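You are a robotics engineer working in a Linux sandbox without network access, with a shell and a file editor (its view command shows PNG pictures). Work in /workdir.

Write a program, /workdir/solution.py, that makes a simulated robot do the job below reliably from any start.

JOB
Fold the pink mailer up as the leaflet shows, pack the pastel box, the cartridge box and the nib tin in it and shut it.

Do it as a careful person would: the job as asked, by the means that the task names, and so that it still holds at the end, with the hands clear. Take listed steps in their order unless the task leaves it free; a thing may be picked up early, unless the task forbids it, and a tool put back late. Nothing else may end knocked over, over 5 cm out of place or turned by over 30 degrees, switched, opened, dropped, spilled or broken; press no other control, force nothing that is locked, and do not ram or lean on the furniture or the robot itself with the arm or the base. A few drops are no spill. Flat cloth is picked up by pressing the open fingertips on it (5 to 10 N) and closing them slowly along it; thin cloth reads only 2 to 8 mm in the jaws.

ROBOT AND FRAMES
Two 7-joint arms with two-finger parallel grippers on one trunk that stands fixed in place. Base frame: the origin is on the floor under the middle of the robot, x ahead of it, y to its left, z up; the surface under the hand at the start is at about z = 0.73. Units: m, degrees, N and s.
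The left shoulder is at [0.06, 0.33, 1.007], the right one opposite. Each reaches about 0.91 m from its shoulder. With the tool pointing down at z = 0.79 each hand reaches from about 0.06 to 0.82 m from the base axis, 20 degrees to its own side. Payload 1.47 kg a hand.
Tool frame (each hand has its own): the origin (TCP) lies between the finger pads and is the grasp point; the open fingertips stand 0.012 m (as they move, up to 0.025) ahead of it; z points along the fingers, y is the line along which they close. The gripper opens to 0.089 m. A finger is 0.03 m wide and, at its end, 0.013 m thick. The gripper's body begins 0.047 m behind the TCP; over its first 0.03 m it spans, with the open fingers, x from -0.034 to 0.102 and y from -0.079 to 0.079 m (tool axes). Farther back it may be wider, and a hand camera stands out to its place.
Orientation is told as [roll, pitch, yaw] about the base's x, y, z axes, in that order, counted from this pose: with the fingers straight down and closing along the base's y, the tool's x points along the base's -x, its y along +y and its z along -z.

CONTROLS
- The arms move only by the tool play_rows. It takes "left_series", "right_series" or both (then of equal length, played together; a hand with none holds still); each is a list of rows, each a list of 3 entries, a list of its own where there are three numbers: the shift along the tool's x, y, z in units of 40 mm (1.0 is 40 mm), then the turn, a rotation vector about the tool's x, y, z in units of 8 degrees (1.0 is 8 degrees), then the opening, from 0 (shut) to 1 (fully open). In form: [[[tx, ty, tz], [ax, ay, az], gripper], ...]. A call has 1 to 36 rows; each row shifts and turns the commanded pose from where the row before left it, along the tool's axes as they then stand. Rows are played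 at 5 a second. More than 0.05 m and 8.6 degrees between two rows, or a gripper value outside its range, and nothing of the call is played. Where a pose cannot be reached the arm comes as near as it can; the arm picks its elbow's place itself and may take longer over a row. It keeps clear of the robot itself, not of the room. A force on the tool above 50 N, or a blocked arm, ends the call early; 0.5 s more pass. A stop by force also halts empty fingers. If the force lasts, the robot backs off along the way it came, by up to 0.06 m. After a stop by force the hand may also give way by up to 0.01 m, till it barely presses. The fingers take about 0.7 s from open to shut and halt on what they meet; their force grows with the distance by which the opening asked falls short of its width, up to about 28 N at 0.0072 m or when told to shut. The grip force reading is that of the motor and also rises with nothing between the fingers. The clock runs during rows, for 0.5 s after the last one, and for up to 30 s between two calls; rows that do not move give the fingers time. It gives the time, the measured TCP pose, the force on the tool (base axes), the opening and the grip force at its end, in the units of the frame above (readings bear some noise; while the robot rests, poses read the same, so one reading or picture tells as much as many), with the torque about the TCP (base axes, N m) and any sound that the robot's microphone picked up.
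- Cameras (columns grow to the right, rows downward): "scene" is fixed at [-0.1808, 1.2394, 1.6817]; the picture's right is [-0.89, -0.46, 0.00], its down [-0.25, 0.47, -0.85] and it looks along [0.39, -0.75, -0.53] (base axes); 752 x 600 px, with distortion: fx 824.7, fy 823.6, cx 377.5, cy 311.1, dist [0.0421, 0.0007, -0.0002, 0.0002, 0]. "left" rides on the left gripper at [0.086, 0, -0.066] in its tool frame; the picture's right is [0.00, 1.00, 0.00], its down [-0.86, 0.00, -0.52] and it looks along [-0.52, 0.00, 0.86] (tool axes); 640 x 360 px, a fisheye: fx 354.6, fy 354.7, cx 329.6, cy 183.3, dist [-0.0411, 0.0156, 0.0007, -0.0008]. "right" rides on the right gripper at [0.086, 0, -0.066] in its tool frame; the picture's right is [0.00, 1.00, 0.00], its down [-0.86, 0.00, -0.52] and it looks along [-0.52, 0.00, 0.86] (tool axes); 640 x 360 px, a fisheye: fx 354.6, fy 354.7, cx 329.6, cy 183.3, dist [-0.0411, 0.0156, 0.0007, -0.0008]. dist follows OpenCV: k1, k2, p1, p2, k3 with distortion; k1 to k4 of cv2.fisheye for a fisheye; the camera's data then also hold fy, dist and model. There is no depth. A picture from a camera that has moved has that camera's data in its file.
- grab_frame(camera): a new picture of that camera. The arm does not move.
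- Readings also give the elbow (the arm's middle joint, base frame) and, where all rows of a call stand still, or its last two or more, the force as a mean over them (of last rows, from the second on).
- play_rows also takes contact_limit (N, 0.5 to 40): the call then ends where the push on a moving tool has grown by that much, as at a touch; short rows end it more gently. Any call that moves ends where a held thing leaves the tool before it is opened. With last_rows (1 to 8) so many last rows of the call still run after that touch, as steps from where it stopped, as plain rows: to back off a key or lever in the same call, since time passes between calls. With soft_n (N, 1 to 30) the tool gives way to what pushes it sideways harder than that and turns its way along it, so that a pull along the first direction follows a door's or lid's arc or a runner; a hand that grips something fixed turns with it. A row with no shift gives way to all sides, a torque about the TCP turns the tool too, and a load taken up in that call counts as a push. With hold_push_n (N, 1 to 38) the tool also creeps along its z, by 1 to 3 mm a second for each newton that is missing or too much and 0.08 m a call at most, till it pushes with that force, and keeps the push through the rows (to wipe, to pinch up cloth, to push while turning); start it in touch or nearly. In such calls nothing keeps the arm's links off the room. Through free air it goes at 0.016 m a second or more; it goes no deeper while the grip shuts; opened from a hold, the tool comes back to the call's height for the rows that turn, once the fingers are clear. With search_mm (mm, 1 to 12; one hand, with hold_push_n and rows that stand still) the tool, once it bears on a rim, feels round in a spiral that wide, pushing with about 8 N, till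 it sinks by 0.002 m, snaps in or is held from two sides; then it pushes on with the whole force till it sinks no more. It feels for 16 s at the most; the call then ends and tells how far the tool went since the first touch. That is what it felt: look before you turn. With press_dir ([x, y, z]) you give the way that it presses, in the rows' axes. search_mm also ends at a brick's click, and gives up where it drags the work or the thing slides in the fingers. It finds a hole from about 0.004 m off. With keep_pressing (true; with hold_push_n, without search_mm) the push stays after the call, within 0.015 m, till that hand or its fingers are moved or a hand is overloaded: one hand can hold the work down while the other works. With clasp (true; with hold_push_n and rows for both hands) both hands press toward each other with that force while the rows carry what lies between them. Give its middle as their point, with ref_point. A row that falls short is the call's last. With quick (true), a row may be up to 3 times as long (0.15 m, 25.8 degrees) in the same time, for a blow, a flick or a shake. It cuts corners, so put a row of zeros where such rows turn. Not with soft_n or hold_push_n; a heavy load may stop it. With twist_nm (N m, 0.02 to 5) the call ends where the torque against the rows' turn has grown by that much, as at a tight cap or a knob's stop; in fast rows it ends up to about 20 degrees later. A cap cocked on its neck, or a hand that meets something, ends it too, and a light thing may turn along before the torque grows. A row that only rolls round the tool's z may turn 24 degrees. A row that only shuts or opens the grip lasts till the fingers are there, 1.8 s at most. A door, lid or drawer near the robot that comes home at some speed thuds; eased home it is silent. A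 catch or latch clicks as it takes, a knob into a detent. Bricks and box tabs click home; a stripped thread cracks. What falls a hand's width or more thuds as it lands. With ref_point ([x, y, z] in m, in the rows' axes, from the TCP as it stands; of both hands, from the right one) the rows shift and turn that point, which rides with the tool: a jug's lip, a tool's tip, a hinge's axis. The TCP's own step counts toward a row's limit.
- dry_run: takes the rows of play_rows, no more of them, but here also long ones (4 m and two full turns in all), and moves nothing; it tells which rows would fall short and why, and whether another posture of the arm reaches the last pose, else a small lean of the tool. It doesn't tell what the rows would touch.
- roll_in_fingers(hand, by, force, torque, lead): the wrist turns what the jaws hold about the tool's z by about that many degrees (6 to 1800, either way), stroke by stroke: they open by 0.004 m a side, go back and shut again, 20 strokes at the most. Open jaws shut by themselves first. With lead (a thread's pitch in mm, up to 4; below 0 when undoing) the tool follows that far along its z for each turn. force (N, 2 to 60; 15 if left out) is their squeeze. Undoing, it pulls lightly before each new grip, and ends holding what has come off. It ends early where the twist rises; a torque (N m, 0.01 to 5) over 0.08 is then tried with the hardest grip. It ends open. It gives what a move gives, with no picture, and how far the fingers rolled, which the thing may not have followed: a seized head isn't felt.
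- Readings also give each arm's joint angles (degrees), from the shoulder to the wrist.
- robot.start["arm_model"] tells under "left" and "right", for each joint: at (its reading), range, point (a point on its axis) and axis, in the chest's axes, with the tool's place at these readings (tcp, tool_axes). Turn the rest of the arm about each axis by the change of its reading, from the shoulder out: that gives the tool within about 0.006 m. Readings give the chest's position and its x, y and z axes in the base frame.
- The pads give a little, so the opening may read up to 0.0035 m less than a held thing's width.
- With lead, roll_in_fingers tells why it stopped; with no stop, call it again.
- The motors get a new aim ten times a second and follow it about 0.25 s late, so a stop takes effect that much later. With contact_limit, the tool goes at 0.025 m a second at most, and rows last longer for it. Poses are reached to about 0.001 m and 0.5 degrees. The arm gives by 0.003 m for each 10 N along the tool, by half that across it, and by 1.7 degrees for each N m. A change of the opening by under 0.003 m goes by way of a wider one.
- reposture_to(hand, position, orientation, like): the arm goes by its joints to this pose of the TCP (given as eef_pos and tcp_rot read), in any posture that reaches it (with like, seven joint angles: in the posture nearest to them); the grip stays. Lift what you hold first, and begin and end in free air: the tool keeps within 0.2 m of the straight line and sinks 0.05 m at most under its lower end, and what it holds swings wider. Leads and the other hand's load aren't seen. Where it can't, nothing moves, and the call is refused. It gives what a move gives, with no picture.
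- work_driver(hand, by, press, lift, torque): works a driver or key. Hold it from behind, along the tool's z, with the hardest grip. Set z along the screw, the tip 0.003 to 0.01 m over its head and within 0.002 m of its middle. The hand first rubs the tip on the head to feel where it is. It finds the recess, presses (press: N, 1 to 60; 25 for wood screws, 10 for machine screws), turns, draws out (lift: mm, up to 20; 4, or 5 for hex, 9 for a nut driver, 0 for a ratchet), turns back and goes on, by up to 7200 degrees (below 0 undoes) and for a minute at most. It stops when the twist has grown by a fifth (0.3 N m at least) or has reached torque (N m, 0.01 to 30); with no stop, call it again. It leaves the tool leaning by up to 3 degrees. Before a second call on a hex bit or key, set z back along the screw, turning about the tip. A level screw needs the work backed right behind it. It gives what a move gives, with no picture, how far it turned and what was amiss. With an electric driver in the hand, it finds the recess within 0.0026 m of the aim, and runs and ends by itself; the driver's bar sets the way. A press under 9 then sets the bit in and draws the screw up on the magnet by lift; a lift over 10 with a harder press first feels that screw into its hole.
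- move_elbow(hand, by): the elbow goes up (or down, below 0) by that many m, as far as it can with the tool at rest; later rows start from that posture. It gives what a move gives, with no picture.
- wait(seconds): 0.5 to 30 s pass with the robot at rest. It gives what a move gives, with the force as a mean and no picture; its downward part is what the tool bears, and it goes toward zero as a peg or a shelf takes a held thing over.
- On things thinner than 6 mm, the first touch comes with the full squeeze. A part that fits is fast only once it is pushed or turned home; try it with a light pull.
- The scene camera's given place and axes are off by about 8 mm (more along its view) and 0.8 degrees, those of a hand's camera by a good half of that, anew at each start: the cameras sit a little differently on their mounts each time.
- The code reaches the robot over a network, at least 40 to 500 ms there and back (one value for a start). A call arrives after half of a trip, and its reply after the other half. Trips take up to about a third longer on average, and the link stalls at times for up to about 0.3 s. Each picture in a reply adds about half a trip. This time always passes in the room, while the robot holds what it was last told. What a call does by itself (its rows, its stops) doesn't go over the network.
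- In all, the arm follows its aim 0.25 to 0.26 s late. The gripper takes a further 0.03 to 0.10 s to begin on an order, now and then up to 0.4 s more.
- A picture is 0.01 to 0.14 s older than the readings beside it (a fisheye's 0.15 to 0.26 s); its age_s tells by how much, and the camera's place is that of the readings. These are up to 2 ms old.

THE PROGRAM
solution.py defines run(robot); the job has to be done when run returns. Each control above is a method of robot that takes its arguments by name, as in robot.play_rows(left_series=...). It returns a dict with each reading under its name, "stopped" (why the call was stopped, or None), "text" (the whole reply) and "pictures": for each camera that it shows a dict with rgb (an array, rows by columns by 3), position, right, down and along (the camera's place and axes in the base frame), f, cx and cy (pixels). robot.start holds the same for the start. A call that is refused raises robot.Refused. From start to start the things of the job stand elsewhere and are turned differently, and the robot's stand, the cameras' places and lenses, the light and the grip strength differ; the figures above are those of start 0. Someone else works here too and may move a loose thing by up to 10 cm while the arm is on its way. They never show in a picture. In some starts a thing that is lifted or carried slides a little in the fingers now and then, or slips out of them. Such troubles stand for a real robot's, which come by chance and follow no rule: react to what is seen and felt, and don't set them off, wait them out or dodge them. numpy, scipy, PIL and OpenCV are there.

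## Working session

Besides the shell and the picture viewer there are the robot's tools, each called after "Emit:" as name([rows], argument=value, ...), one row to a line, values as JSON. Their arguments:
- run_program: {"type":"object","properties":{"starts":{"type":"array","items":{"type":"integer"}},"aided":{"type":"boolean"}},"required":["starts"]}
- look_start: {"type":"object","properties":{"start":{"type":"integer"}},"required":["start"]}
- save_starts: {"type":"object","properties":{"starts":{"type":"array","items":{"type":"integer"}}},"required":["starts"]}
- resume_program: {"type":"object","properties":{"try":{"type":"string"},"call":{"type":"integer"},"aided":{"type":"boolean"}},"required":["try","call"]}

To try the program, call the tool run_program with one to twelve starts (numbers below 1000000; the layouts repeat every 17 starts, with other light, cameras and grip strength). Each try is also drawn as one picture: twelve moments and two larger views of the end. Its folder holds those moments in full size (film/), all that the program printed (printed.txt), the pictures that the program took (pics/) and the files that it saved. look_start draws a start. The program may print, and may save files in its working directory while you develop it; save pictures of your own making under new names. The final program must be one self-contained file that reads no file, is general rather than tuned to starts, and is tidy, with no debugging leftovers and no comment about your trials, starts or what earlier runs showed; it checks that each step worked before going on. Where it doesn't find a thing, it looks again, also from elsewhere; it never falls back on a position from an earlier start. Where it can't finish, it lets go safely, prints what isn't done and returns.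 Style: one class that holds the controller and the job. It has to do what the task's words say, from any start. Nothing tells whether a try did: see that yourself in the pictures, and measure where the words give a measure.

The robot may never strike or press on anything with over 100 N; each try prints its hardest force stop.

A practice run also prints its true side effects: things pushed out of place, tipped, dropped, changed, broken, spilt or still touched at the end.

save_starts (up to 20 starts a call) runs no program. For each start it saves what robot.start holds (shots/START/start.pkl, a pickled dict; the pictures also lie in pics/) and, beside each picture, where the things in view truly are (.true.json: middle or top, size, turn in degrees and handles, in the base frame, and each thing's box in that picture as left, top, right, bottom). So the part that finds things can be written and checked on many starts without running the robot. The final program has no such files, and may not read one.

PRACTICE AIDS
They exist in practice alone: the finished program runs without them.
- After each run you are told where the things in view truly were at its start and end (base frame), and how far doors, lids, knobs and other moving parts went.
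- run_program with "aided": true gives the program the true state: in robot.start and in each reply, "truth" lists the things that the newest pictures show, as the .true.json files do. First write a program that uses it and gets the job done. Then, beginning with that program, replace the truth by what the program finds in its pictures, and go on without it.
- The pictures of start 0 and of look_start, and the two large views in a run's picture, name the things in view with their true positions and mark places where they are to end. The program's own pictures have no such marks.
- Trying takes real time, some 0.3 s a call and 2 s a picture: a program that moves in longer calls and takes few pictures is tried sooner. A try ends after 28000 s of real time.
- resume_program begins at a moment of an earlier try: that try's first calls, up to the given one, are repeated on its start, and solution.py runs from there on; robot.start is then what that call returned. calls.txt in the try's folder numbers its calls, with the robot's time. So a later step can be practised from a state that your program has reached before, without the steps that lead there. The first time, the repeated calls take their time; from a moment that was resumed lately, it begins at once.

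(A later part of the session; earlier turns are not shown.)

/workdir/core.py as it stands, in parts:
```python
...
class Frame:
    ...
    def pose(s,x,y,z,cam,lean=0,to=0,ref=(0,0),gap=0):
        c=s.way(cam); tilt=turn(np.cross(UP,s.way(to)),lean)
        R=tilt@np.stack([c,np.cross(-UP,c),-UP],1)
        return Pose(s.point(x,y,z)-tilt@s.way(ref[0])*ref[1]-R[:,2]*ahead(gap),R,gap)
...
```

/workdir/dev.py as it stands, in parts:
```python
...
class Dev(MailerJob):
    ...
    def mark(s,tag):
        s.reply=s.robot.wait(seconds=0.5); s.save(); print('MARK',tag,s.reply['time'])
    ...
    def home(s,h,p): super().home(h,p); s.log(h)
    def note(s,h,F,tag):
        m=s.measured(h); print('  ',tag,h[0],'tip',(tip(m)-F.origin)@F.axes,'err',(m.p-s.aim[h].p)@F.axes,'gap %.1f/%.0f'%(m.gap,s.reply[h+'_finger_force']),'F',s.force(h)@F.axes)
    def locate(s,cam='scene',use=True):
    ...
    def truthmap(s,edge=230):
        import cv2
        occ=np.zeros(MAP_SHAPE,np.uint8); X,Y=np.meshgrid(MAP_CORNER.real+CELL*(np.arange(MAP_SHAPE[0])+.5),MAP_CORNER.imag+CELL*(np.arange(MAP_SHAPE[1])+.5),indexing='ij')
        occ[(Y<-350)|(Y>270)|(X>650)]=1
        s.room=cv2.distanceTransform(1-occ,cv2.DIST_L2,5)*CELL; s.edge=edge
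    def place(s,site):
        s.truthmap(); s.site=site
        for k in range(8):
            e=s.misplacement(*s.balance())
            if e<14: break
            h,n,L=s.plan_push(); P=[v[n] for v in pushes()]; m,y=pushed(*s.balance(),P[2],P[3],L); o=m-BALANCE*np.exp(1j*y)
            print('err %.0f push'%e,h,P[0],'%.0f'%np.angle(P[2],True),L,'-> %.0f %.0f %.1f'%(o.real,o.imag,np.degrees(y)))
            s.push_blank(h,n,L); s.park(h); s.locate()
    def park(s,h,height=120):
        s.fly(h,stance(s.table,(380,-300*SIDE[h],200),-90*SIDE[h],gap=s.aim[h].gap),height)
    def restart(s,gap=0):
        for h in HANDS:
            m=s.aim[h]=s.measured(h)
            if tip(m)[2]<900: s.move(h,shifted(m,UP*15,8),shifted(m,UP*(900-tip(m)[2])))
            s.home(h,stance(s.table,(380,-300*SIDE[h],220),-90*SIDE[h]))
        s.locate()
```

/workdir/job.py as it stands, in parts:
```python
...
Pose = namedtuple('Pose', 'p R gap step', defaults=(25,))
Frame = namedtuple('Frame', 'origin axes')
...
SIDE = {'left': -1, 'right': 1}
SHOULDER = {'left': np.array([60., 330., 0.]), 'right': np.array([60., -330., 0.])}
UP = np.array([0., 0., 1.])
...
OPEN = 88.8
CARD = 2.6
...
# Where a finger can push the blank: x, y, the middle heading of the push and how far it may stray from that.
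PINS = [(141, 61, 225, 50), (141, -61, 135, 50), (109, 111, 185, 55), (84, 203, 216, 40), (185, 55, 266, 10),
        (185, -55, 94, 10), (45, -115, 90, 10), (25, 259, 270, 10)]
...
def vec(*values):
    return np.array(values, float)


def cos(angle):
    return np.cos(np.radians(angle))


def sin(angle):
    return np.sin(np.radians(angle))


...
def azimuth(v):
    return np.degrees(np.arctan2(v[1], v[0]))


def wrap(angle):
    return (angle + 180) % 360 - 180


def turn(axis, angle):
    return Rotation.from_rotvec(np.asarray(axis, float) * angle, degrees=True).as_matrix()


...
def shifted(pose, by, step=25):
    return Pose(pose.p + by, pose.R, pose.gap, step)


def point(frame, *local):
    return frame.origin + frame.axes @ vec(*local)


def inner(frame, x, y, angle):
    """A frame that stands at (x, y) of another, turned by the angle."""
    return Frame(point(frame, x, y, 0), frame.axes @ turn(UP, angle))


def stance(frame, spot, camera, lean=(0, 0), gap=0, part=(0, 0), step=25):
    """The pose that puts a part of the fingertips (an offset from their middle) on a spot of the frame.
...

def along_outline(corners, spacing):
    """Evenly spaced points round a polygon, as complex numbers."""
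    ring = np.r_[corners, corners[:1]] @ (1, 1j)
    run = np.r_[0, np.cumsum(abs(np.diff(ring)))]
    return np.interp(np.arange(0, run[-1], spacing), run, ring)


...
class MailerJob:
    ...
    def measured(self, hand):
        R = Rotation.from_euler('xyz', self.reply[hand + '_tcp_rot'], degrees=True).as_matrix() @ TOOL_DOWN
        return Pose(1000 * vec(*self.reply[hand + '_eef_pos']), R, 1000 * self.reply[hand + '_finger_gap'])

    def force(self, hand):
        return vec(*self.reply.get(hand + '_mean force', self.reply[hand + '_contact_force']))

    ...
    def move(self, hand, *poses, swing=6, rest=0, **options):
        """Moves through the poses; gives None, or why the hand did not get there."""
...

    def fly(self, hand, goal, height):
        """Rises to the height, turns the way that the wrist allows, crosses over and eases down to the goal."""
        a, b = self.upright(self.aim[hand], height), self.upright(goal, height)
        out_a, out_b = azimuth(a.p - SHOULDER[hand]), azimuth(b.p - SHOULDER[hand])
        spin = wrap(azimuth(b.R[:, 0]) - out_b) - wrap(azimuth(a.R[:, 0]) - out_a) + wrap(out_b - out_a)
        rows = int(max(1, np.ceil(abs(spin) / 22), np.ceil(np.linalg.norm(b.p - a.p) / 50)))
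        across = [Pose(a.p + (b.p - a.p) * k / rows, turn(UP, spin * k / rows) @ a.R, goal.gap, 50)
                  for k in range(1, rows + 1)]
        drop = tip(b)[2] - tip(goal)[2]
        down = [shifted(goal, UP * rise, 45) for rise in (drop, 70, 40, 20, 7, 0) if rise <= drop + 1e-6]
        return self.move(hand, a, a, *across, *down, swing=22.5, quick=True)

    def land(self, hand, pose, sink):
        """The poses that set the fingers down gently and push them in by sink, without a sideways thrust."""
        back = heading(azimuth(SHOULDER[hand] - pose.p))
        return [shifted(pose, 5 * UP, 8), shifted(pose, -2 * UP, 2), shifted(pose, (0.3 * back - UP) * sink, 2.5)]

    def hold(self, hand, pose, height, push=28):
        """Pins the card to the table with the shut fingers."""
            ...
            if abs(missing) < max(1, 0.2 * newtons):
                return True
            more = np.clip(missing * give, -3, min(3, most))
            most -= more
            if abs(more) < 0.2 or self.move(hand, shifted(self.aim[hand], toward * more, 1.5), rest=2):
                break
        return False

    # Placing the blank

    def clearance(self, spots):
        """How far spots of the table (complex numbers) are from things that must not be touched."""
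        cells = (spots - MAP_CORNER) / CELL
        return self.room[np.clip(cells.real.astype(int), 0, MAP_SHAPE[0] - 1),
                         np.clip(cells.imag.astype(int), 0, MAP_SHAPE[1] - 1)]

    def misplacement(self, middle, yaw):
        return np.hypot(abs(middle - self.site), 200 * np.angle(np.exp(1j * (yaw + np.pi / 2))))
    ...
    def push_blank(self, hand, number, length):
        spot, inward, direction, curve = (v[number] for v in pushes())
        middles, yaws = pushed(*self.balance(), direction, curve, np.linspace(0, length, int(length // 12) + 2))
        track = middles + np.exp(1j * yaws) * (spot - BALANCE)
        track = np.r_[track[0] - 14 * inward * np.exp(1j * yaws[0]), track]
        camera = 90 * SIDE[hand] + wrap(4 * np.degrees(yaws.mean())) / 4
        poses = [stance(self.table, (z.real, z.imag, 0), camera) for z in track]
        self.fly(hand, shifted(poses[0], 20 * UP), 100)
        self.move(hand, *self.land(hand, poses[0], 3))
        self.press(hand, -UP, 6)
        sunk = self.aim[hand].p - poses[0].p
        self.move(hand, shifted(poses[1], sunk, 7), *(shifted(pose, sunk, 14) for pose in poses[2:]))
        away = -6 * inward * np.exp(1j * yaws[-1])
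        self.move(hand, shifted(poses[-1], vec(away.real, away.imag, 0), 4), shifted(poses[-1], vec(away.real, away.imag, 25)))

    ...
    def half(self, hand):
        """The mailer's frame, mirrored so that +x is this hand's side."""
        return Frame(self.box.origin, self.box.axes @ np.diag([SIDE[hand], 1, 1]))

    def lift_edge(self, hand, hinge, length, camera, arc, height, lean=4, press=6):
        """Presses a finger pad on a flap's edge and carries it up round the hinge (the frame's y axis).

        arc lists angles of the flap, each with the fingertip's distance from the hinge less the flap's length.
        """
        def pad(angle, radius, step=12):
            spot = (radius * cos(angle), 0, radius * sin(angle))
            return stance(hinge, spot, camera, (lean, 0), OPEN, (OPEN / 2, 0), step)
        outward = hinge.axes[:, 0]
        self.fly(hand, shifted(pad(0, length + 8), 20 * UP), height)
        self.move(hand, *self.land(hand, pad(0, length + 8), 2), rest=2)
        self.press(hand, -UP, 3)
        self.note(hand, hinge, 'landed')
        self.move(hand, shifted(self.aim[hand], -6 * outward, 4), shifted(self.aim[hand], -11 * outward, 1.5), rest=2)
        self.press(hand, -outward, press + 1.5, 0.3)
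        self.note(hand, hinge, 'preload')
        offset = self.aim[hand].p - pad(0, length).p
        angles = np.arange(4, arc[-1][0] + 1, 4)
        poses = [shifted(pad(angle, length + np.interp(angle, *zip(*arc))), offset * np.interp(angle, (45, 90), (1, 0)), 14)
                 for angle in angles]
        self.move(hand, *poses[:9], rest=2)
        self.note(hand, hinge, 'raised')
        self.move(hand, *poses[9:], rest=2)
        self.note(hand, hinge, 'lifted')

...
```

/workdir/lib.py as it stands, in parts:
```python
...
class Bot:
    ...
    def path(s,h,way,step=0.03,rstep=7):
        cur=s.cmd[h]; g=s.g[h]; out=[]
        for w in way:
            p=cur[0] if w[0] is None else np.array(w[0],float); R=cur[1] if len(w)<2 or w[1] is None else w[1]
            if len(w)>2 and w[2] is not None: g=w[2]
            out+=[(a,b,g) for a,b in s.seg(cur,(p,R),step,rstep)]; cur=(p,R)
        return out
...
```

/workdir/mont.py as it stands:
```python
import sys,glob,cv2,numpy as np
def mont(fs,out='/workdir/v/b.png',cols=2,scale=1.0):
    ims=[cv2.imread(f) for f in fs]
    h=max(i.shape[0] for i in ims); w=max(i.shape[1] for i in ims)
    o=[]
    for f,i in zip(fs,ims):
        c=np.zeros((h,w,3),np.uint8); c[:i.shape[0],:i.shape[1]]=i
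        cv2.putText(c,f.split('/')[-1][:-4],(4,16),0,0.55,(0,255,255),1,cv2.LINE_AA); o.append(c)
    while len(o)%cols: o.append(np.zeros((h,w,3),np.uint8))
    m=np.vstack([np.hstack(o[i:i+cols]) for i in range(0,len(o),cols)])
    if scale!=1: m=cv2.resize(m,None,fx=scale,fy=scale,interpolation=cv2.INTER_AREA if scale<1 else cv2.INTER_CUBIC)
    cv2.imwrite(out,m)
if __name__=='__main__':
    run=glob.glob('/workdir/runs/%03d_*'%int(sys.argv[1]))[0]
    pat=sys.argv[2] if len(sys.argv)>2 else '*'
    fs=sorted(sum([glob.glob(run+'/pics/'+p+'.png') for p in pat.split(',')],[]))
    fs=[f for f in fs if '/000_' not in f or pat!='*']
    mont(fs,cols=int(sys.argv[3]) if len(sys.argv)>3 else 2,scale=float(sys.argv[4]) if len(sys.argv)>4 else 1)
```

Emit:
resume_program(try="046_start0", call=49, aided=true)

```text
start 0: the program ran to its end; ended at 193 s after 38 calls; force stops 0; side effects: post box is still touched; picture: runs/048_start0/film.png
truly, at the start (base frame, m): pink mailer middle [0.336, -0.126, 0.731], turned -103.0 degrees; pastel box middle [0.499, 0.161, 0.739], turned -111.0 degrees; pink mailer inside top [0.34, -0.126, 0.733], turned -103.0 degrees; cartridge box middle [0.599, 0.105, 0.738], turned -114.0 degrees; nib tin middle [0.302, 0.188, 0.738], turned -58.0 degrees; pink mailer tuck flap middle [0.553, -0.175, 0.731], turned to -0.0 degrees (shut 90.0, open 0.0); pink mailer lid middle [0.484, -0.159, 0.731], turned to -0.0 degrees (shut 90.0, open 0.0); pink mailer right lid wing middle [0.463, -0.254, 0.731], turned to 0.0 degrees (shut 90.0, open 0.0); pink mailer left lid wing middle [0.506, -0.065, 0.731], turned to 0.0 degrees (shut 90.0, open 0.0); pink mailer back wall middle [0.411, -0.143, 0.731], turned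 to -0.0 degrees (shut 90.0, open 0.0); mailer leaflet middle [0.752, -0.064, 0.863], turned -92.0 degrees; pink mailer right back ear middle [0.386, -0.246, 0.731], turned to 0.0 degrees (shut 90.0, open 0.0); pink mailer left back ear middle [0.433, -0.039, 0.731], turned to 0.0 degrees (shut 90.0, open 0.0); teal art marker cap middle [0.42, 0.289, 0.74], turned 82.0 degrees; yellow art marker cap middle [0.328, 0.286, 0.74], turned 102.0 degrees; pink mailer right outer wall middle [0.31, -0.239, 0.731], turned to -0.0 degrees (shut 90.0, open 0.0)
truly, at the end (base frame, m): pink mailer middle [0.343, -0.092, 0.731], turned -82.0 degrees; pastel box middle [0.499, 0.162, 0.739], turned -111.0 degrees; pink mailer inside top [0.347, -0.092, 0.733], turned -82.0 degrees; cartridge box middle [0.599, 0.105, 0.738], turned -114.0 degrees; nib tin middle [0.3, 0.208, 0.738], turned -67.0 degrees; pink mailer back wall middle [0.418, -0.081, 0.732], turned to 0.4 degrees (shut 90.0, open 0.0); pink mailer left back ear middle [0.402, 0.024, 0.732], turned to 0.1 degrees (shut 90.0, open 0.0); pink mailer left outer wall middle [0.326, 0.023, 0.732], turned to 0.1 degrees (shut 90.0, open 0.0); pink mailer left wall top middle [0.321, 0.053, 0.732], turned to 0.0 degrees (shut 90.0, open 0.0); pink mailer front wall middle [0.267, -0.103, 0.732], turned to 0.0 degrees (shut 90.0, open 0.0); pink mailer right inner wall middle [0.368, -0.267, 0.736], turned to -0.9 degrees (shut 90.0, open 0.0); pink mailer left front ear middle [0.253, 0.002, 0.732], turned to 0.0 degrees (shut 90.0, open 0.0); pink mailer lid middle [0.492, -0.07, 0.733], turned to 0.8 degrees (shut 90.0, open 0.0); pink mailer left lid wing middle [0.479, 0.025, 0.733], turned to 0.1 degrees (shut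 90.0, open 0.0); pink mailer right wall top middle [0.364, -0.237, 0.733], turned to 6.1 degrees (shut 90.0, open 0.0); pink mailer left inner wall middle [0.317, 0.083, 0.732], turned to 0.0 degrees (shut 90.0, open 0.0)
truly, parts that move: pink mailer tuck flap turns from 90 (shut) to 0 (open) degrees: -0 at the start, -0 to 6.3 on the way, 0.6 at the end; pink mailer lid turns from 90 (shut) to 0 (open) degrees: -0 at the start, -0 to 14.8 on the way, 0.8 at the end; pink mailer right lid wing turns from 90 (shut) to 0 (open) degrees: 0 at the start, 0 to 0.1 on the way, 0.1 at the end; pink mailer left lid wing turns from 90 (shut) to 0 (open) degrees: 0 at the start, 0 to 0.1 on the way, 0.1 at the end; pink mailer back wall turns from 90 (shut) to 0 (open) degrees: -0 at the start, -0 to 12 on the way, 0.4 at the end; pink mailer right back ear turns from 90 (shut) to 0 (open) degrees: 0 at the start, 0 to 0.2 on the way, 0.2 at the end; pink mailer left back ear turns from 90 (shut) to 0 (open) degrees: 0 at the start, 0 to 0.1 on the way, 0.1 at the end; pink mailer right outer wall turns from 90 (shut) to 0 (open) degrees: -0 at the start, -0 to 15.8 on the way, 15.8 at the end
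   at [340.4 -91.3] -82.6 tilt 0 t=116 
   hold l tip [-34.6  25.6   7.1] err [ 3.4  2.9 15.3] gap 0.2/22 F [-1.4 -4.5 28.1]
   at [340.6 -91.6] -82.5 tilt 0 t=127 
   land corner [63.4  0.5 -0.1] r 63.4 a -1.3 F [1.  2.2 6.4] M -408
   pre corner [54.  -1.2 -0.6] r 54.0 a -2.0 F [12.2 -0.9 12.3] M -687
   off [-6.6  0.3 -1.5]
   5 corner [52.2  0.8  0.9] r 52.2 a -0.4 F [ 6.1  0.3 -0.6] M 30
   12 corner [51.4  1.3  6.3] r 51.7 a 5.6 F [ 5.5  1.5 -1.4] M 98
   35 corner [40.1  0.1 26.4] r 47.3 a 32.1 F [ 0.1  0.5 -0.3] M 14
   at [343.6 -92.5] -81.2 tilt 0 t=149 
   land corner [207.8  -0.2  -0.1] r 207.8 a -0.4 F [-0.7 -0.6  2.9] M -600
   pre corner [197.3  -1.7   1.9] r 197.3 a 0.2 F [ 9.1 -1.1  0. ] M -2
   off [-6.1 -0.1 -1.5]
   2 corner [197.   -2.1   7.2] r 197.1 a 1.7 F [ 9.1 -2.2  0.3] M -7
   6 corner [195.6  -2.3  20.7] r 196.5 a 5.7 F [ 6.9 -1.9  0.5] M 34
   15 corner [188.9  -2.   50.9] r 195.3 a 14.7 F [ 7.5 -2.1  1.6] M 79
   25 corner [177.   -1.9  80.3] r 193.9 a 24.0 F [ 6.2 -2.2  1.8] M 178
   at [342.6 -92.4] -81.7 tilt 0 t=171 
   land corner [123.6   0.4  -0.2] r 123.6 a -0.7 F [-1.7 -1.1  3.9] M -477
   pre corner [115.1   0.1  -0.1] r 115.1 a -0.7 F [10.2  0.3  2. ] M -246
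   off [-4.  -0.4 -1.5]
   3 corner [114.6  -0.1   3.7] r 114.6 a 1.2 F [10.3  1.5  0.1] M 13
   10 corner [111.8  -0.1  18.6] r 113.2 a 8.8 F [7.6 0.9 1.8] M -67
   20 corner [105.   -0.3  36.7] r 110.8 a 18.6 F [5.8 1.2 1.8] M 19
   35 corner [91.   0.  61.8] r 109.2 a 33.6 F [2.6 0.2 0.9] M 78
   at [342.5 -92.1] -81.8 tilt 0 t=193 rwt=6
```

```bash
cd /workdir && python3 - <<'EOF'
s=open('job.py').read()
i=s.index('    def lift_edge'); j=s.index('    def note')
s=s[:i]+'''    def lift_edge(self, hand, hinge, length, camera, gap, height, press, lean=3):
        """Presses a finger pad on a flat flap's edge and carries it part of the way up round the hinge."""
        def pad(angle, radius):
            return stance(hinge, (radius * cos(angle), 0, radius * sin(angle)), camera, (lean, 0), gap, (gap / 2, 0))
        outward = hinge.axes[:, 0]
        self.fly(hand, shifted(pad(0, length + 8), 20 * UP), height)
        self.move(hand, *self.land(hand, pad(0, length + 8), 1), rest=2)
        self.move(hand, shifted(self.aim[hand], -6 * outward, 4), shifted(self.aim[hand], -12 * outward, 2), rest=2)
        self.note(hand, hinge, 'touch')
        for _ in range(4):
            felt = self.force(hand)
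            more = vec(0, 0, np.clip((felt[2] - 2.5) / 6, -1, 1)) - outward * np.clip((press - felt @ outward) / 1.5, -3, 5)
            if abs(more[2]) < 0.35 and abs(more @ outward) < 1:
                break
            self.move(hand, shifted(self.aim[hand], more, 2), rest=2)
            self.note(hand, hinge, 'preload')
        offset = hinge.axes.T @ (self.aim[hand].p - pad(0, length).p)
        arc = [shifted(pad(angle, length + offset[0]), offset[2] * UP) for angle in (1, 3, 6, 10, 15, 20, 26, 32, 39, 46)]
        self.move(hand, *arc, rest=2)
        self.note(hand, hinge, 'raised')

'''+s[j:]
s=s.replace('''def along_outline(''','''def swung(pose, hinge, angle, step=25):
    """The pose carried round a crease: the frame's y axis, turning from its x toward its z."""
    spin, pivot = turn(np.cross(hinge.axes[:, 0], hinge.axes[:, 2]), angle), point(hinge, 0, 0, CARD / 2)
    return Pose(pivot + spin @ (pose.p - pivot), spin @ pose.R, pose.gap, step)


def on_flap(angle, length, depth):
    """Where an upright finger's inner edge stands to hold a flap at this angle, reaching so deep past its end."""
    reach = (length * cos(angle), length * sin(angle) - depth) if angle < 90 else \\
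        ((length - depth) * cos(angle), (length - depth) * sin(angle))
    return reach[0] + CARD / 2 * sin(angle), 0, reach[1] + CARD / 2 * (1 - cos(angle))


def along_outline(''')
open('job.py','w').write(s)
EOF
cat > solution.py <<'EOF'
import sys; sys.path.insert(0,'/workdir')
from dev import *
def run(robot):
    s=Dev(robot); h='right'; s.restart()
    s.hold('left',stance(s.half('left'),(35,25,CARD),0,(18,8)),100,30); s.locate()
    F=inner(s.half(h),26,-49,-90)
    s.lift_edge(h,F,55,90,OPEN,100,14,2.2)
    def pad(a,d): return stance(F,on_flap(a,55,d),90,(2.2,0),OPEN,(OPEN/2,0),14)
    s.move(h,pad(58,2),pad(70,3),pad(80,8),*[pad(a,14) for a in range(90,161,10)],rest=2); s.note(h,F,'deep'); s.locate(h,False)
    s.move(h,*[pad(a,14) for a in (140,120,100,80)],pad(65,5),shifted(pad(65,0),UP*30)); s.locate(h)
    F=inner(s.half(h),85,71,0); G=56
    s.lift_edge(h,F,45,-90,G,100,7,3.5)
    def pad(a,d,g=G,ly=0): return stance(F,on_flap(a,45,d),-90,(3.5*g/G,ly),g,(g/2,0),14)
    s.move(h,pad(58,2),pad(70,4),pad(80,12),pad(88,24,G,15),pad(88,28,G,35)); s.locate('scene',False)
    grip=stance(F,(0,3,16),-90,(0,35),0)
    s.move(h,pad(88,28,40,35),pad(88,28,25,35),pad(88,28,12,35),grip,rest=5); s.note(h,F,'grip'); s.locate(h,False)
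    H=inner(s.half(h),85,49,90)
    s.move(h,*[swung(grip,H,a) for a in range(5,31,5)],rest=2); s.note(h,F,'30')
    s.move(h,*[swung(grip,H,a) for a in range(35,61,5)],rest=2); s.note(h,F,'60'); s.locate('scene',False)
    e=s.aim[h]._replace(gap=40); s.move(h,e,e,e,shifted(e,-e.R[:,2]*50)); s.park(h); s.locate()
EOF
```

```text
(no output)
```

Emit:
resume_program(try="046_start0", call=49, aided=true)

```text
start 0: the program ran to its end; ended at 187 s after 36 calls; force stops 0; side effects: post box is still touched; picture: runs/049_start0/film.png
truly, at the start (base frame, m): pink mailer middle [0.336, -0.126, 0.731], turned -103.0 degrees; pastel box middle [0.499, 0.161, 0.739], turned -111.0 degrees; pink mailer inside top [0.34, -0.126, 0.733], turned -103.0 degrees; cartridge box middle [0.599, 0.105, 0.738], turned -114.0 degrees; nib tin middle [0.302, 0.188, 0.738], turned -58.0 degrees; pink mailer tuck flap middle [0.553, -0.175, 0.731], turned to -0.0 degrees (shut 90.0, open 0.0); pink mailer lid middle [0.484, -0.159, 0.731], turned to -0.0 degrees (shut 90.0, open 0.0); pink mailer right lid wing middle [0.463, -0.254, 0.731], turned to 0.0 degrees (shut 90.0, open 0.0); pink mailer left lid wing middle [0.506, -0.065, 0.731], turned to 0.0 degrees (shut 90.0, open 0.0); pink mailer back wall middle [0.411, -0.143, 0.731], turned to -0.0 degrees (shut 90.0, open 0.0); mailer leaflet middle [0.752, -0.064, 0.863], turned -92.0 degrees; pink mailer right back ear middle [0.386, -0.246, 0.731], turned to 0.0 degrees (shut 90.0, open 0.0); pink mailer left back ear middle [0.433, -0.039, 0.731], turned to 0.0 degrees (shut 90.0, open 0.0); teal art marker cap middle [0.42, 0.289, 0.74], turned 82.0 degrees; yellow art marker cap middle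 [0.328, 0.286, 0.74], turned 102.0 degrees; pink mailer right outer wall middle [0.31, -0.239, 0.731], turned to -0.0 degrees (shut 90.0, open 0.0)
truly, at the end (base frame, m): pink mailer middle [0.347, -0.092, 0.731], turned -80.0 degrees; pastel box middle [0.499, 0.162, 0.739], turned -111.0 degrees; pink mailer inside top [0.351, -0.092, 0.733], turned -80.0 degrees; cartridge box middle [0.599, 0.105, 0.738], turned -114.0 degrees; nib tin middle [0.3, 0.208, 0.738], turned -67.0 degrees; pink mailer back wall middle [0.42, -0.079, 0.743], turned to 24.8 degrees (shut 90.0, open 0.0); pink mailer left back ear middle [0.4, 0.025, 0.742], turned to 0.4 degrees (shut 90.0, open 0.0); pink mailer left outer wall middle [0.326, 0.022, 0.732], turned to 1.0 degrees (shut 90.0, open 0.0); pink mailer left wall top middle [0.321, 0.052, 0.733], turned to 0.0 degrees (shut 90.0, open 0.0); pink mailer front wall middle [0.272, -0.106, 0.737], turned to 10.7 degrees (shut 90.0, open 0.0); pink mailer lid middle [0.487, -0.067, 0.774], turned to -0.1 degrees (shut 90.0, open 0.0); pink mailer left front ear middle [0.255, -0.001, 0.737], turned to 0.7 degrees (shut 90.0, open 0.0); pink mailer left lid wing middle [0.47, 0.028, 0.774], turned to 0.3 degrees (shut 90.0, open 0.0); pink mailer left inner wall middle [0.316, 0.082, 0.733], turned to -0.0 degrees (shut 90.0, open 0.0); pink mailer right back ear middle [0.429, -0.178, 0.757], turned to 49.5 degrees (shut 90.0, open 0.0); pink mailer right outer wall middle [0.368, -0.206, 0.732], turned to 0.5 degrees (shut 90.0, open 0.0)
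truly, parts that move: pink mailer tuck flap turns from 90 (shut) to 0 (open) degrees: -0 at the start, -0 to -0 on the way, -0 at the end; pink mailer lid turns from 90 (shut) to 0 (open) degrees: -0 at the start, -0.2 to 0.5 on the way, -0.1 at the end; pink mailer right lid wing turns from 90 (shut) to 0 (open) degrees: 0 at the start, 0 to 0.5 on the way, 0.5 at the end; pink mailer left lid wing turns from 90 (shut) to 0 (open) degrees: 0 at the start, 0 to 0.4 on the way, 0.3 at the end; pink mailer back wall turns from 90 (shut) to 0 (open) degrees: -0 at the start, -0 to 56.8 on the way, 24.8 at the end; pink mailer right back ear turns from 90 (shut) to 0 (open) degrees: 0 at the start, 0 to 89.8 on the way, 49.5 at the end; pink mailer left back ear turns from 90 (shut) to 0 (open) degrees: 0 at the start, 0 to 0.4 on the way, 0.4 at the end; pink mailer right outer wall turns from 90 (shut) to 0 (open) degrees: -0 at the start, -0 to 0.5 on the way, 0.5 at the end
   at [340.4 -91.3] -82.6 tilt 0 t=115 
   at [340.5 -91.5] -82.6 tilt 0 t=126 
   touch r tip [10.  -1.   1.7] err [ 3.  -1.2  0.7] gap 89.3/1 F [ 7.9 -1.   9. ]
   preload r tip [ 8.7 -0.7  1.6] err [ 5.7 -0.9 -0.4] gap 89.3/1 F [11.7 -0.1  8.3]
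   preload r tip [7.4 0.8 1.6] err [ 6.   0.6 -1.3] gap 89.3/1 F [11.3  0.4  4.8]
   preload r tip [6.6 0.9 1.6] err [ 6.9  0.7 -1.7] gap 89.3/1 F [12.4  0.6  5.8]
   preload r tip [5.1 2.2 1.8] err [ 6.5  2.  -2.1] gap 89.3/0 F [10.9  3.6  4.4]
   raised r tip [-7.9  3.2 31.6] err [ 6.5  3.1 -3.1] gap 89.3/0 F [12.6  4.2  3. ]
   deep r tip [-77.1  -1.3  18. ] err [ 5.8 -1.1 -0.2] gap 88.7/0 F [14.6  1.2  7.1]
   at [348.1 -91.8] -79.1 tilt 0 t=148 fw=11
   at [348.2 -91.8] -79.4 tilt 0 t=151 fw=11
   touch r tip [15.9 -0.2  1.8] err [2.6 0.  0.9] gap 56.8/3 F [4.7 0.5 3.9]
   preload r tip [15.6 -0.1  1.8] err [3.8 0.2 0.6] gap 57.4/4 F [ 7.1 -0.3  2.6]
   raised r tip [ 4.2  0.1 30.5] err [4.4 0.1 0.7] gap 58.3/6 F [ 8.9 -2.4  5.9]
   at [348.1 -91.6] -79.1 tilt 0 t=170 fw=11 rbe=83
   grip r tip [-0.3 -0.8 16.4] err [-0.2 -3.6  0.5] gap 2.6/25 F [ 0.1 -7.7  7.9]
   at [348.1 -91.8] -79.1 tilt 0 t=173 fw=11 rbe=90
   30 r tip [-0.  -9.4 24.3] err [ 0.  -1.5 -2.1] gap 3.1/25 F [-1.2  0.1 -5.5]
   60 r tip [  0.3 -24.5  29.7] err [ 0.2 -2.1 -0.3] gap 2.8/25 F [ 2.2 -0.1 -6. ]
   at [347.  -92.2] -79.7 tilt 1 t=178 bw=57 low=2 rbe=90
   at [347.  -92.3] -79.7 tilt 0 t=186 bw=25 fw=11 rbe=50
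```

```bash
cd /workdir && ls runs/049_start0/pics; grep -n "^r" runs/049_start0/log.txt | sed -n 3,16p | cut -c1-170; python3 - <<'EOF'
import glob,sys
sys.path.insert(0,'/workdir')
from mont import mont
fs=sorted(glob.glob('/workdir/runs/049_start0/pics/*right.png'))
mont(fs[-3:]+sorted(glob.glob('/workdir/runs/049_start0/pics/*scene.png'))[-2:-1],cols=2,scale=0.9)
EOF
```

```text
076_scene.json
076_scene.png
082_scene.json
082_scene.png
094_right.json
094_right.png
096_right.json
096_right.png
105_scene.json
105_scene.png
107_right.json
107_right.png
110_scene.json
110_scene.png
113_scene.json
113_scene.png
9:r t=132.3 aim=[ 276.1 -126.2  742.9] err=[ 0.1 -0.1  0.9] F=[-1.   0.6  3.7] gap=89.0 q=[10, 0, 33, 165, -6, 13, 131] 
10:r t=134.5 aim=[ 288.  -124.7  742.9] err=[-3.2  0.8  0.7] F=[-7.9 -0.   9. ] gap=89.3 q=[9, 2, 32, 163, -8, 14, 131] 
11:r t=136.4 aim=[ 292.  -124.2  743.9] err=[-5.8  0.2 -0.4] F=[-11.6  -1.4   8.3] gap=89.3 q=[9, 2, 32, 163, -8, 14, 131] 
12:r t=137.9 aim=[ 293.5 -124.   744.8] err=[-5.8 -1.3 -1.3] F=[-11.2  -1.9   4.8] gap=89.3 q=[9, 2, 32, 163, -8, 14, 130] 
13:r t=139.3 aim=[ 295.3 -123.7  745.2] err=[-6.8 -1.6 -1.7] F=[-12.3  -2.2   5.8] gap=89.3 q=[9, 2, 32, 163, -8, 14, 130] 
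14:r t=140.8 aim=[ 296.3 -123.6  745.8] err=[-6.2 -2.8 -2.1] F=[-10.4  -5.    4.4] gap=89.3 q=[9, 2, 31, 163, -9, 14, 130] 
15:r t=144.1 aim=[ 309.3 -121.7  776.6] err=[-6.1 -4.  -3.1] F=[-12.   -5.8   3. ] gap=89.3 q=[10, -5, 31, 161, 3, 23, 120] 
16:r t=147.5 aim=[ 376.5 -113.   760.4] err=[-5.9  0.4 -0.2] F=[-14.3  -3.1   7.1] gap=88.7 q=[8, 8, 26, 151, -15, 18, 128] 
17:r t=151.3 aim=[ 314.5 -121.   824.5] err=[-0.8  0.9 -0.1] F=[0.3 0.5 0.7] gap=88.7 q=[13, -15, 29, 158, 10, 34, 115] 
18:r t=157.1 aim=[ 438.5 -188.2  773.4] err=[ 0.6  0.6 -1.5] F=[-0.2 -0.2 -1.1] gap=55.9 q=[6, 10, 13, 143, 2, 27, -174] 
19:r t=159.8 aim=[ 438.2 -188.3  752.4] err=[ 0.7 -0.2  1.3] F=[-0.8 -0.1  5.5] gap=56.1 q=[6, 13, 13, 143, 0, 23, -172] 
20:r t=162.0 aim=[ 436.  -176.5  752.4] err=[ 0.5 -2.6  0.9] F=[ 1.3 -4.6  3.9] gap=56.8 q=[8, 13, 13, 143, 0, 23, -170] 
21:r t=163.5 aim=[ 435.7 -175.   752.6] err=[ 0.9 -3.7  0.6] F=[ 1.1 -7.1  2.6] gap=57.4 q=[8, 13, 13, 143, 0, 24, -170] 
22:r t=166.8 aim=[ 433.8 -163.1  781.1] err=[ 0.9 -4.3  0.7] F=[-0.8 -9.2  5.9] gap=58.3 q=[8, 9, 14, 142, 1, 29, -169] 
```

View /workdir/v/b.png

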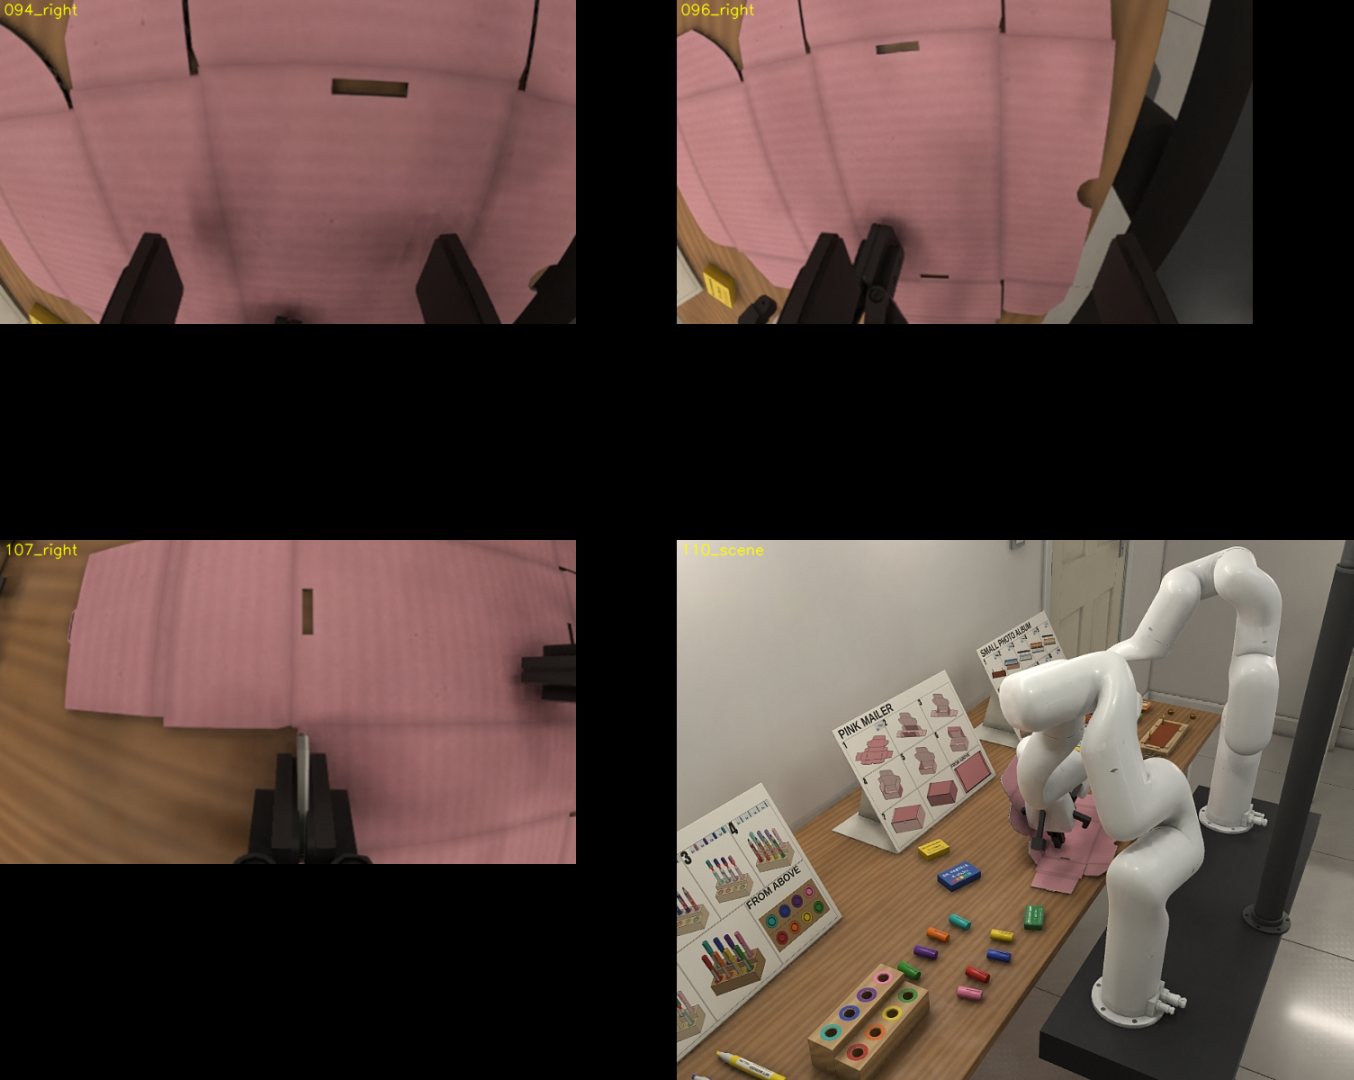

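```bash
cd /workdir && python3 - <<'EOF'
s=open('job.py').read()
i=s.index('PINS = ['); j=s.index('BALANCE')
s=s[:i]+'''PINS = [(145, 57.3, 225, 45), (145, -57.3, 135, 45), (112, 108, 182, 42), (92.3, 198.8, 216, 36), (183, 51.5, 266, 10),
        (183, -51.5, 94, 10), (45, -110.8, 90, 10), (30, 254.8, 270, 10), (218.5, 28, 180, 10), (218.5, -28, 180, 10)]
'''+s[j:]
i=s.index('        camera = 90 * SIDE[hand] + wrap(4'); j=s.index('        self.move(hand, *self.land(hand, poses[0], 3))')
s=s[:i]+'''        half = len(track) // 2
        outward = np.angle(track[half] - complex(*SHOULDER[hand][:2]), True)

        def awkward(flip):
            camera = np.degrees(yaws) + flip
            return abs(wrap(camera[half] - outward)) + 200 * (self.leaflet - track[1:].real - 110 * cos(camera)).min() < 0
        cameras = np.degrees(np.r_[yaws[0], yaws]) + min((0, 180), key=awkward)
        poses = [stance(self.table, (z.real, z.imag, 0), camera) for z, camera in zip(track, cameras)]
        self.fly(hand, shifted(poses[0], 20 * UP), 100, cameras[half] - cameras[0])
'''+s[j:]
s=s.replace("            return abs(wrap(camera[half] - outward)) + 200 * (self.leaflet - track[1:].real - 110 * cos(camera)).min() < 0",
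"            lens = track[1:].real + 100 * cos(camera)\n            return abs(wrap(camera[half] - outward)) + 200 * (lens.max() > self.leaflet + 20 or lens.min() < 200)")
s=s.replace("def fly(self, hand, goal, height):","def fly(self, hand, goal, height, later=0):")
s=s.replace("spin = wrap(azimuth(b.R[:, 0]) - out_b) - wrap(azimuth(a.R[:, 0]) - out_a) + wrap(out_b - out_a)",
"""twist = -SIDE[hand] * self.reply[hand + '_joint angles'][6]
        twist += wrap(azimuth(a.R[:, 0]) - out_a - twist)
        spin = wrap(azimuth(b.R[:, 0]) + later - out_b) - later - twist + wrap(out_b - out_a)""")
s=s.replace('''    # Placing the blank
''','''    # Carrying the things

    def grip_pose(self, frame, width, camera, clear=3):
        return stance(frame, (0, 0, clear), camera, gap=width)

    def pick(self, hand, frame, size, camera):
        pose = self.grip_pose(frame, size[1], camera)._replace(gap=min(OPEN, size[1] + 32))
        self.fly(hand, shifted(pose, 10 * UP), 100)
        self.move(hand, pose._replace(step=6), pose._replace(gap=size[1] + 8), pose._replace(gap=size[1] - 12), rest=3)
        return abs(self.measured(hand).gap - size[1]) < 6

    def put(self, hand, frame, size, camera, height=100):
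        pose = self.grip_pose(frame, size[1], camera, 3.5)._replace(gap=size[1] - 12)
        self.fly(hand, shifted(pose, 10 * UP), height)
        loose = pose._replace(gap=size[1] + 8)
        self.move(hand, pose._replace(step=4), loose, loose, shifted(loose, 30 * UP, 15))

    # Placing the blank
''')
open('job.py','w').write(s)
d=open('dev.py').read()
d=d.replace("s.edge=edge","s.edge=edge; s.leaflet=650")
open('dev.py','w').write(d)
EOF
grep -h "^r" runs/049_start0/log.txt | sed -n '3p;12p' | cut -c1-140;  grep -h "^l" runs/049_start0/log.txt | sed -n '1,5p' | cut -c1-140; grep -n "like" job.py
```

```text
r t=132.3 aim=[ 276.1 -126.2  742.9] err=[ 0.1 -0.1  0.9] F=[-1.   0.6  3.7] gap=89.0 q=[10, 0, 33, 165, -6, 13, 131] 
r t=157.1 aim=[ 438.5 -188.2  773.4] err=[ 0.6  0.6 -1.5] F=[-0.2 -0.2 -1.1] gap=55.9 q=[6, 10, 13, 143, 2, 27, -174] 
l t=112.4 aim=[351.8 -37.4 923.5] err=[ -1.8   1.  -10.6] F=[ 0.  -0.6 -0.6] gap=0.2 q=[11, 0, 34, 128, 20, 49, 123] 
l t=114.1 aim=[380.  300.  974.4] err=[0.2 0.3 0.3] F=[0.1 0.9 0.2] gap=0.2 q=[4, -30, 1, 143, 1, 66, 94] 
l t=120.2 aim=[363.1 -45.5 775.6] err=[-1.5  0.   0.6] F=[ 0.  -0.3  0. ] gap=0.2 q=[13, 21, 34, 134, 18, 19, 125] 
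l t=122.8 aim=[362.1 -44.3 750.6] err=[ 1.6 -1.5  9.6] F=[-4.3  1.8 16.9] gap=0.2 q=[14, 24, 33, 134, 16, 17, 125] 
l t=124.3 aim=[361.1 -43.9 746.2] err=[ 2.5 -1.9 13.8] F=[-3.4  5.7 27.4] gap=0.2 q=[14, 24, 32, 134, 16, 16, 125] 
192:        like = [SIDE[hand] * outward, 10, 0, 120, 0, 50, -SIDE[hand] * wrap(azimuth(pose.R[:, 0]) - outward)]
195:                                             orientation=angles.tolist(), like=like)
```

```bash
cd /workdir && python3 - <<'EOF'
s=open('job.py').read()
s=s.replace("camera, gap, height, press, lean=3):","camera, gap, height, press, lean=3, depth=0):")
s=s.replace('''            return stance(hinge, (radius * cos(angle), 0, radius * sin(angle)), camera, (lean, 0), gap, (gap / 2, 0))
''','''            spot = radius * cos(angle), 0, radius * sin(angle) - depth
            return stance(hinge, spot, camera, (lean, 0), gap, (gap / 2, 0))
''')
s=s.replace("np.clip((felt[2] - 2.5) / 6, -1, 1))","np.clip((felt[2] - 2.5) / 6, -1, 1) * (not depth))")
open('job.py','w').write(s)
d=open('dev.py').read()
d+='''    def item(s,name):
        t=s.truth[name]; return Frame(vec(1000*t['centre'][0],1000*t['centre'][1],730),turn(UP,t['yaw'])),1000*vec(*t['size'])
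'''
open('dev.py','w').write(d)
EOF
cat > solution.py <<'EOF'
import sys; sys.path.insert(0,'/workdir')
from dev import *
def run(robot):
    s=Dev(robot); h='right'; s.restart()
    for name,to in (('cartridge box',(590,300)),('pastel box',(520,300)),('nib tin',(560,200))):
        F,size=s.item(name); cam=min((0,180),key=lambda c:abs(wrap(azimuth(F.axes[:,0])+c+90)))
        print(name,s.pick('left',F,size,cam),s.measured('left').gap)
        s.put('left',inner(s.table,*to,-90),size,0)
    s.park('left'); s.locate()
    s.place(359-25j); s.mark('placed')
    s.hold('left',stance(s.half('left'),(45,25,CARD),0,(26,5)),100,28); s.locate()
    F=inner(s.half(h),35,-49,-90)
    s.lift_edge(h,F,55,90,OPEN,100,7,7,5)
    def pad(a,d): return stance(F,on_flap(a,55,d),90,(7*np.clip((90-a)/40,0.3,1),0),OPEN,(OPEN/2,0),14)
    s.move(h,pad(58,6),pad(70,7),pad(80,10),*[pad(a,14) for a in range(90,161,10)],rest=2); s.note(h,F,'deep'); s.locate(h,False)
    s.move(h,*[pad(a,14) for a in (140,120,100,80)],pad(65,5),shifted(pad(65,0),UP*30)); s.locate(h)
EOF
```

```text
(no output)
```

Emit:
run_program(starts=[0], aided=true)

```text
start 0: the program ran to its end; ended at 122 s after 47 calls; force stops 0; side effects: post box is still touched; picture: runs/050_start0/film.png
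truly, at the start (base frame, m): pink mailer middle [0.336, -0.126, 0.731], turned -103.0 degrees; pastel box middle [0.499, 0.161, 0.739], turned -111.0 degrees; pink mailer inside top [0.34, -0.126, 0.733], turned -103.0 degrees; cartridge box middle [0.599, 0.105, 0.738], turned -114.0 degrees; nib tin middle [0.302, 0.188, 0.738], turned -58.0 degrees; pink mailer tuck flap middle [0.553, -0.175, 0.731], turned to -0.0 degrees (shut 90.0, open 0.0); pink mailer lid middle [0.484, -0.159, 0.731], turned to -0.0 degrees (shut 90.0, open 0.0); pink mailer right lid wing middle [0.463, -0.254, 0.731], turned to 0.0 degrees (shut 90.0, open 0.0); pink mailer left lid wing middle [0.506, -0.065, 0.731], turned to 0.0 degrees (shut 90.0, open 0.0); pink mailer back wall middle [0.411, -0.143, 0.731], turned to -0.0 degrees (shut 90.0, open 0.0); mailer leaflet middle [0.752, -0.064, 0.863], turned -92.0 degrees; pink mailer right back ear middle [0.386, -0.246, 0.731], turned to 0.0 degrees (shut 90.0, open 0.0); pink mailer left back ear middle [0.433, -0.039, 0.731], turned to 0.0 degrees (shut 90.0, open 0.0); teal art marker cap middle [0.42, 0.289, 0.74], turned 82.0 degrees; yellow art marker cap middle [0.328, 0.286, 0.74], turned 102.0 degrees; pink mailer right outer wall middle [0.31, -0.239, 0.731], turned to -0.0 degrees (shut 90.0, open 0.0)
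truly, at the end (base frame, m): pink mailer middle [0.318, -0.032, 0.731], turned -87.0 degrees; pastel box middle [0.521, 0.301, 0.739], turned -90.0 degrees; pink mailer inside top [0.322, -0.032, 0.733], turned -87.0 degrees; cartridge box middle [0.589, 0.3, 0.738], turned -90.0 degrees; nib tin middle [0.56, 0.2, 0.738], turned -90.0 degrees; pink mailer left outer wall middle [0.313, 0.084, 0.732], turned to 0.1 degrees (shut 90.0, open 0.0); pink mailer left back ear middle [0.388, 0.077, 0.732], turned to 0.1 degrees (shut 90.0, open 0.0); pink mailer back wall middle [0.395, -0.029, 0.732], turned to 0.4 degrees (shut 90.0, open 0.0); pink mailer front wall middle [0.263, -0.035, 0.758], turned to 77.2 degrees (shut 90.0, open 0.0); pink mailer left wall top middle [0.311, 0.114, 0.732], turned to 0.0 degrees (shut 90.0, open 0.0); pink mailer left front ear middle [0.255, 0.07, 0.756], turned to -9.8 degrees (shut 90.0, open 0.0); pink mailer right front ear middle [0.265, -0.141, 0.756], turned to -9.8 degrees (shut 90.0, open 0.0); pink mailer left inner wall middle [0.31, 0.144, 0.732], turned to 0.0 degrees (shut 90.0, open 0.0); pink mailer left lid wing middle [0.465, 0.072, 0.732], turned to 0.0 degrees (shut 90.0, open 0.0); pink mailer right outer wall middle [0.324, -0.148, 0.732], turned to 0.1 degrees (shut 90.0, open 0.0); pink mailer lid middle [0.47, -0.025, 0.732], turned to -0.1 degrees (shut 90.0, open 0.0)
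truly, parts that move: pink mailer tuck flap turns from 90 (shut) to 0 (open) degrees: -0 at the start, -0 to 0.1 on the way, 0.1 at the end; pink mailer lid turns from 90 (shut) to 0 (open) degrees: -0 at the start, -0.1 to 0.1 on the way, -0.1 at the end; pink mailer right lid wing turns from 90 (shut) to 0 (open) degrees: 0 at the start, 0 to 0 on the way, 0 at the end; pink mailer left lid wing turns from 90 (shut) to 0 (open) degrees: 0 at the start, 0 to 0 on the way, 0 at the end; pink mailer back wall turns from 90 (shut) to 0 (open) degrees: -0 at the start, -0.1 to 0.4 on the way, 0.4 at the end; pink mailer right back ear turns from 90 (shut) to 0 (open) degrees: 0 at the start, 0 to 0.2 on the way, 0.2 at the end; pink mailer left back ear turns from 90 (shut) to 0 (open) degrees: 0 at the start, 0 to 0.1 on the way, 0.1 at the end; pink mailer right outer wall turns from 90 (shut) to 0 (open) degrees: -0 at the start, -0 to 0.2 on the way, 0.1 at the end
   at [ 336.3 -126. ] -102.8 tilt 0 t=11 
cartridge box True 39.9
pastel box True 50.0
nib tin True 36.0
   at [ 336.3 -126. ] -102.8 tilt 0 t=54 
err 123 push right (112+108j) -168 104.0 -> 324 -34 -89.5
   at [327. -38.] -90.0 tilt 0 t=74 
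err 21 push right (92.3+198.8j) -120 16.0 -> 313 -30 -90.3
   at [313. -31.] -90.0 tilt 0 t=88 
MARK placed 90.4
   at [313.1 -30.9] -89.7 tilt 0 t=100 
   touch r tip [9.2 0.6 0.1] err [2.  0.4 0.6] gap 88.9/0 F [ 2.6  1.  -0.4]
   preload r tip [ 7.7  1.3 -0.5] err [3.5 1.  0. ] gap 88.9/1 F [6.7 2.1 1.6]
   raised r tip [-6.1  3.  32.3] err [ 4.3  2.9 -1.9] gap 89.1/0 F [7.9 5.2 0.9]
   deep r tip [-81.1  -1.7  23.5] err [ 1.1 -1.7  5.2] gap 89.1/1 F [ 8.6  6.3 18.6]
   at [318.2 -32.3] -87.1 tilt 0 t=117 fw=146 lfe=-26 rfe=-26
   at [318.2 -32.3] -87.1 tilt 0 t=121 fw=77 lfe=-10 rfe=-10
```

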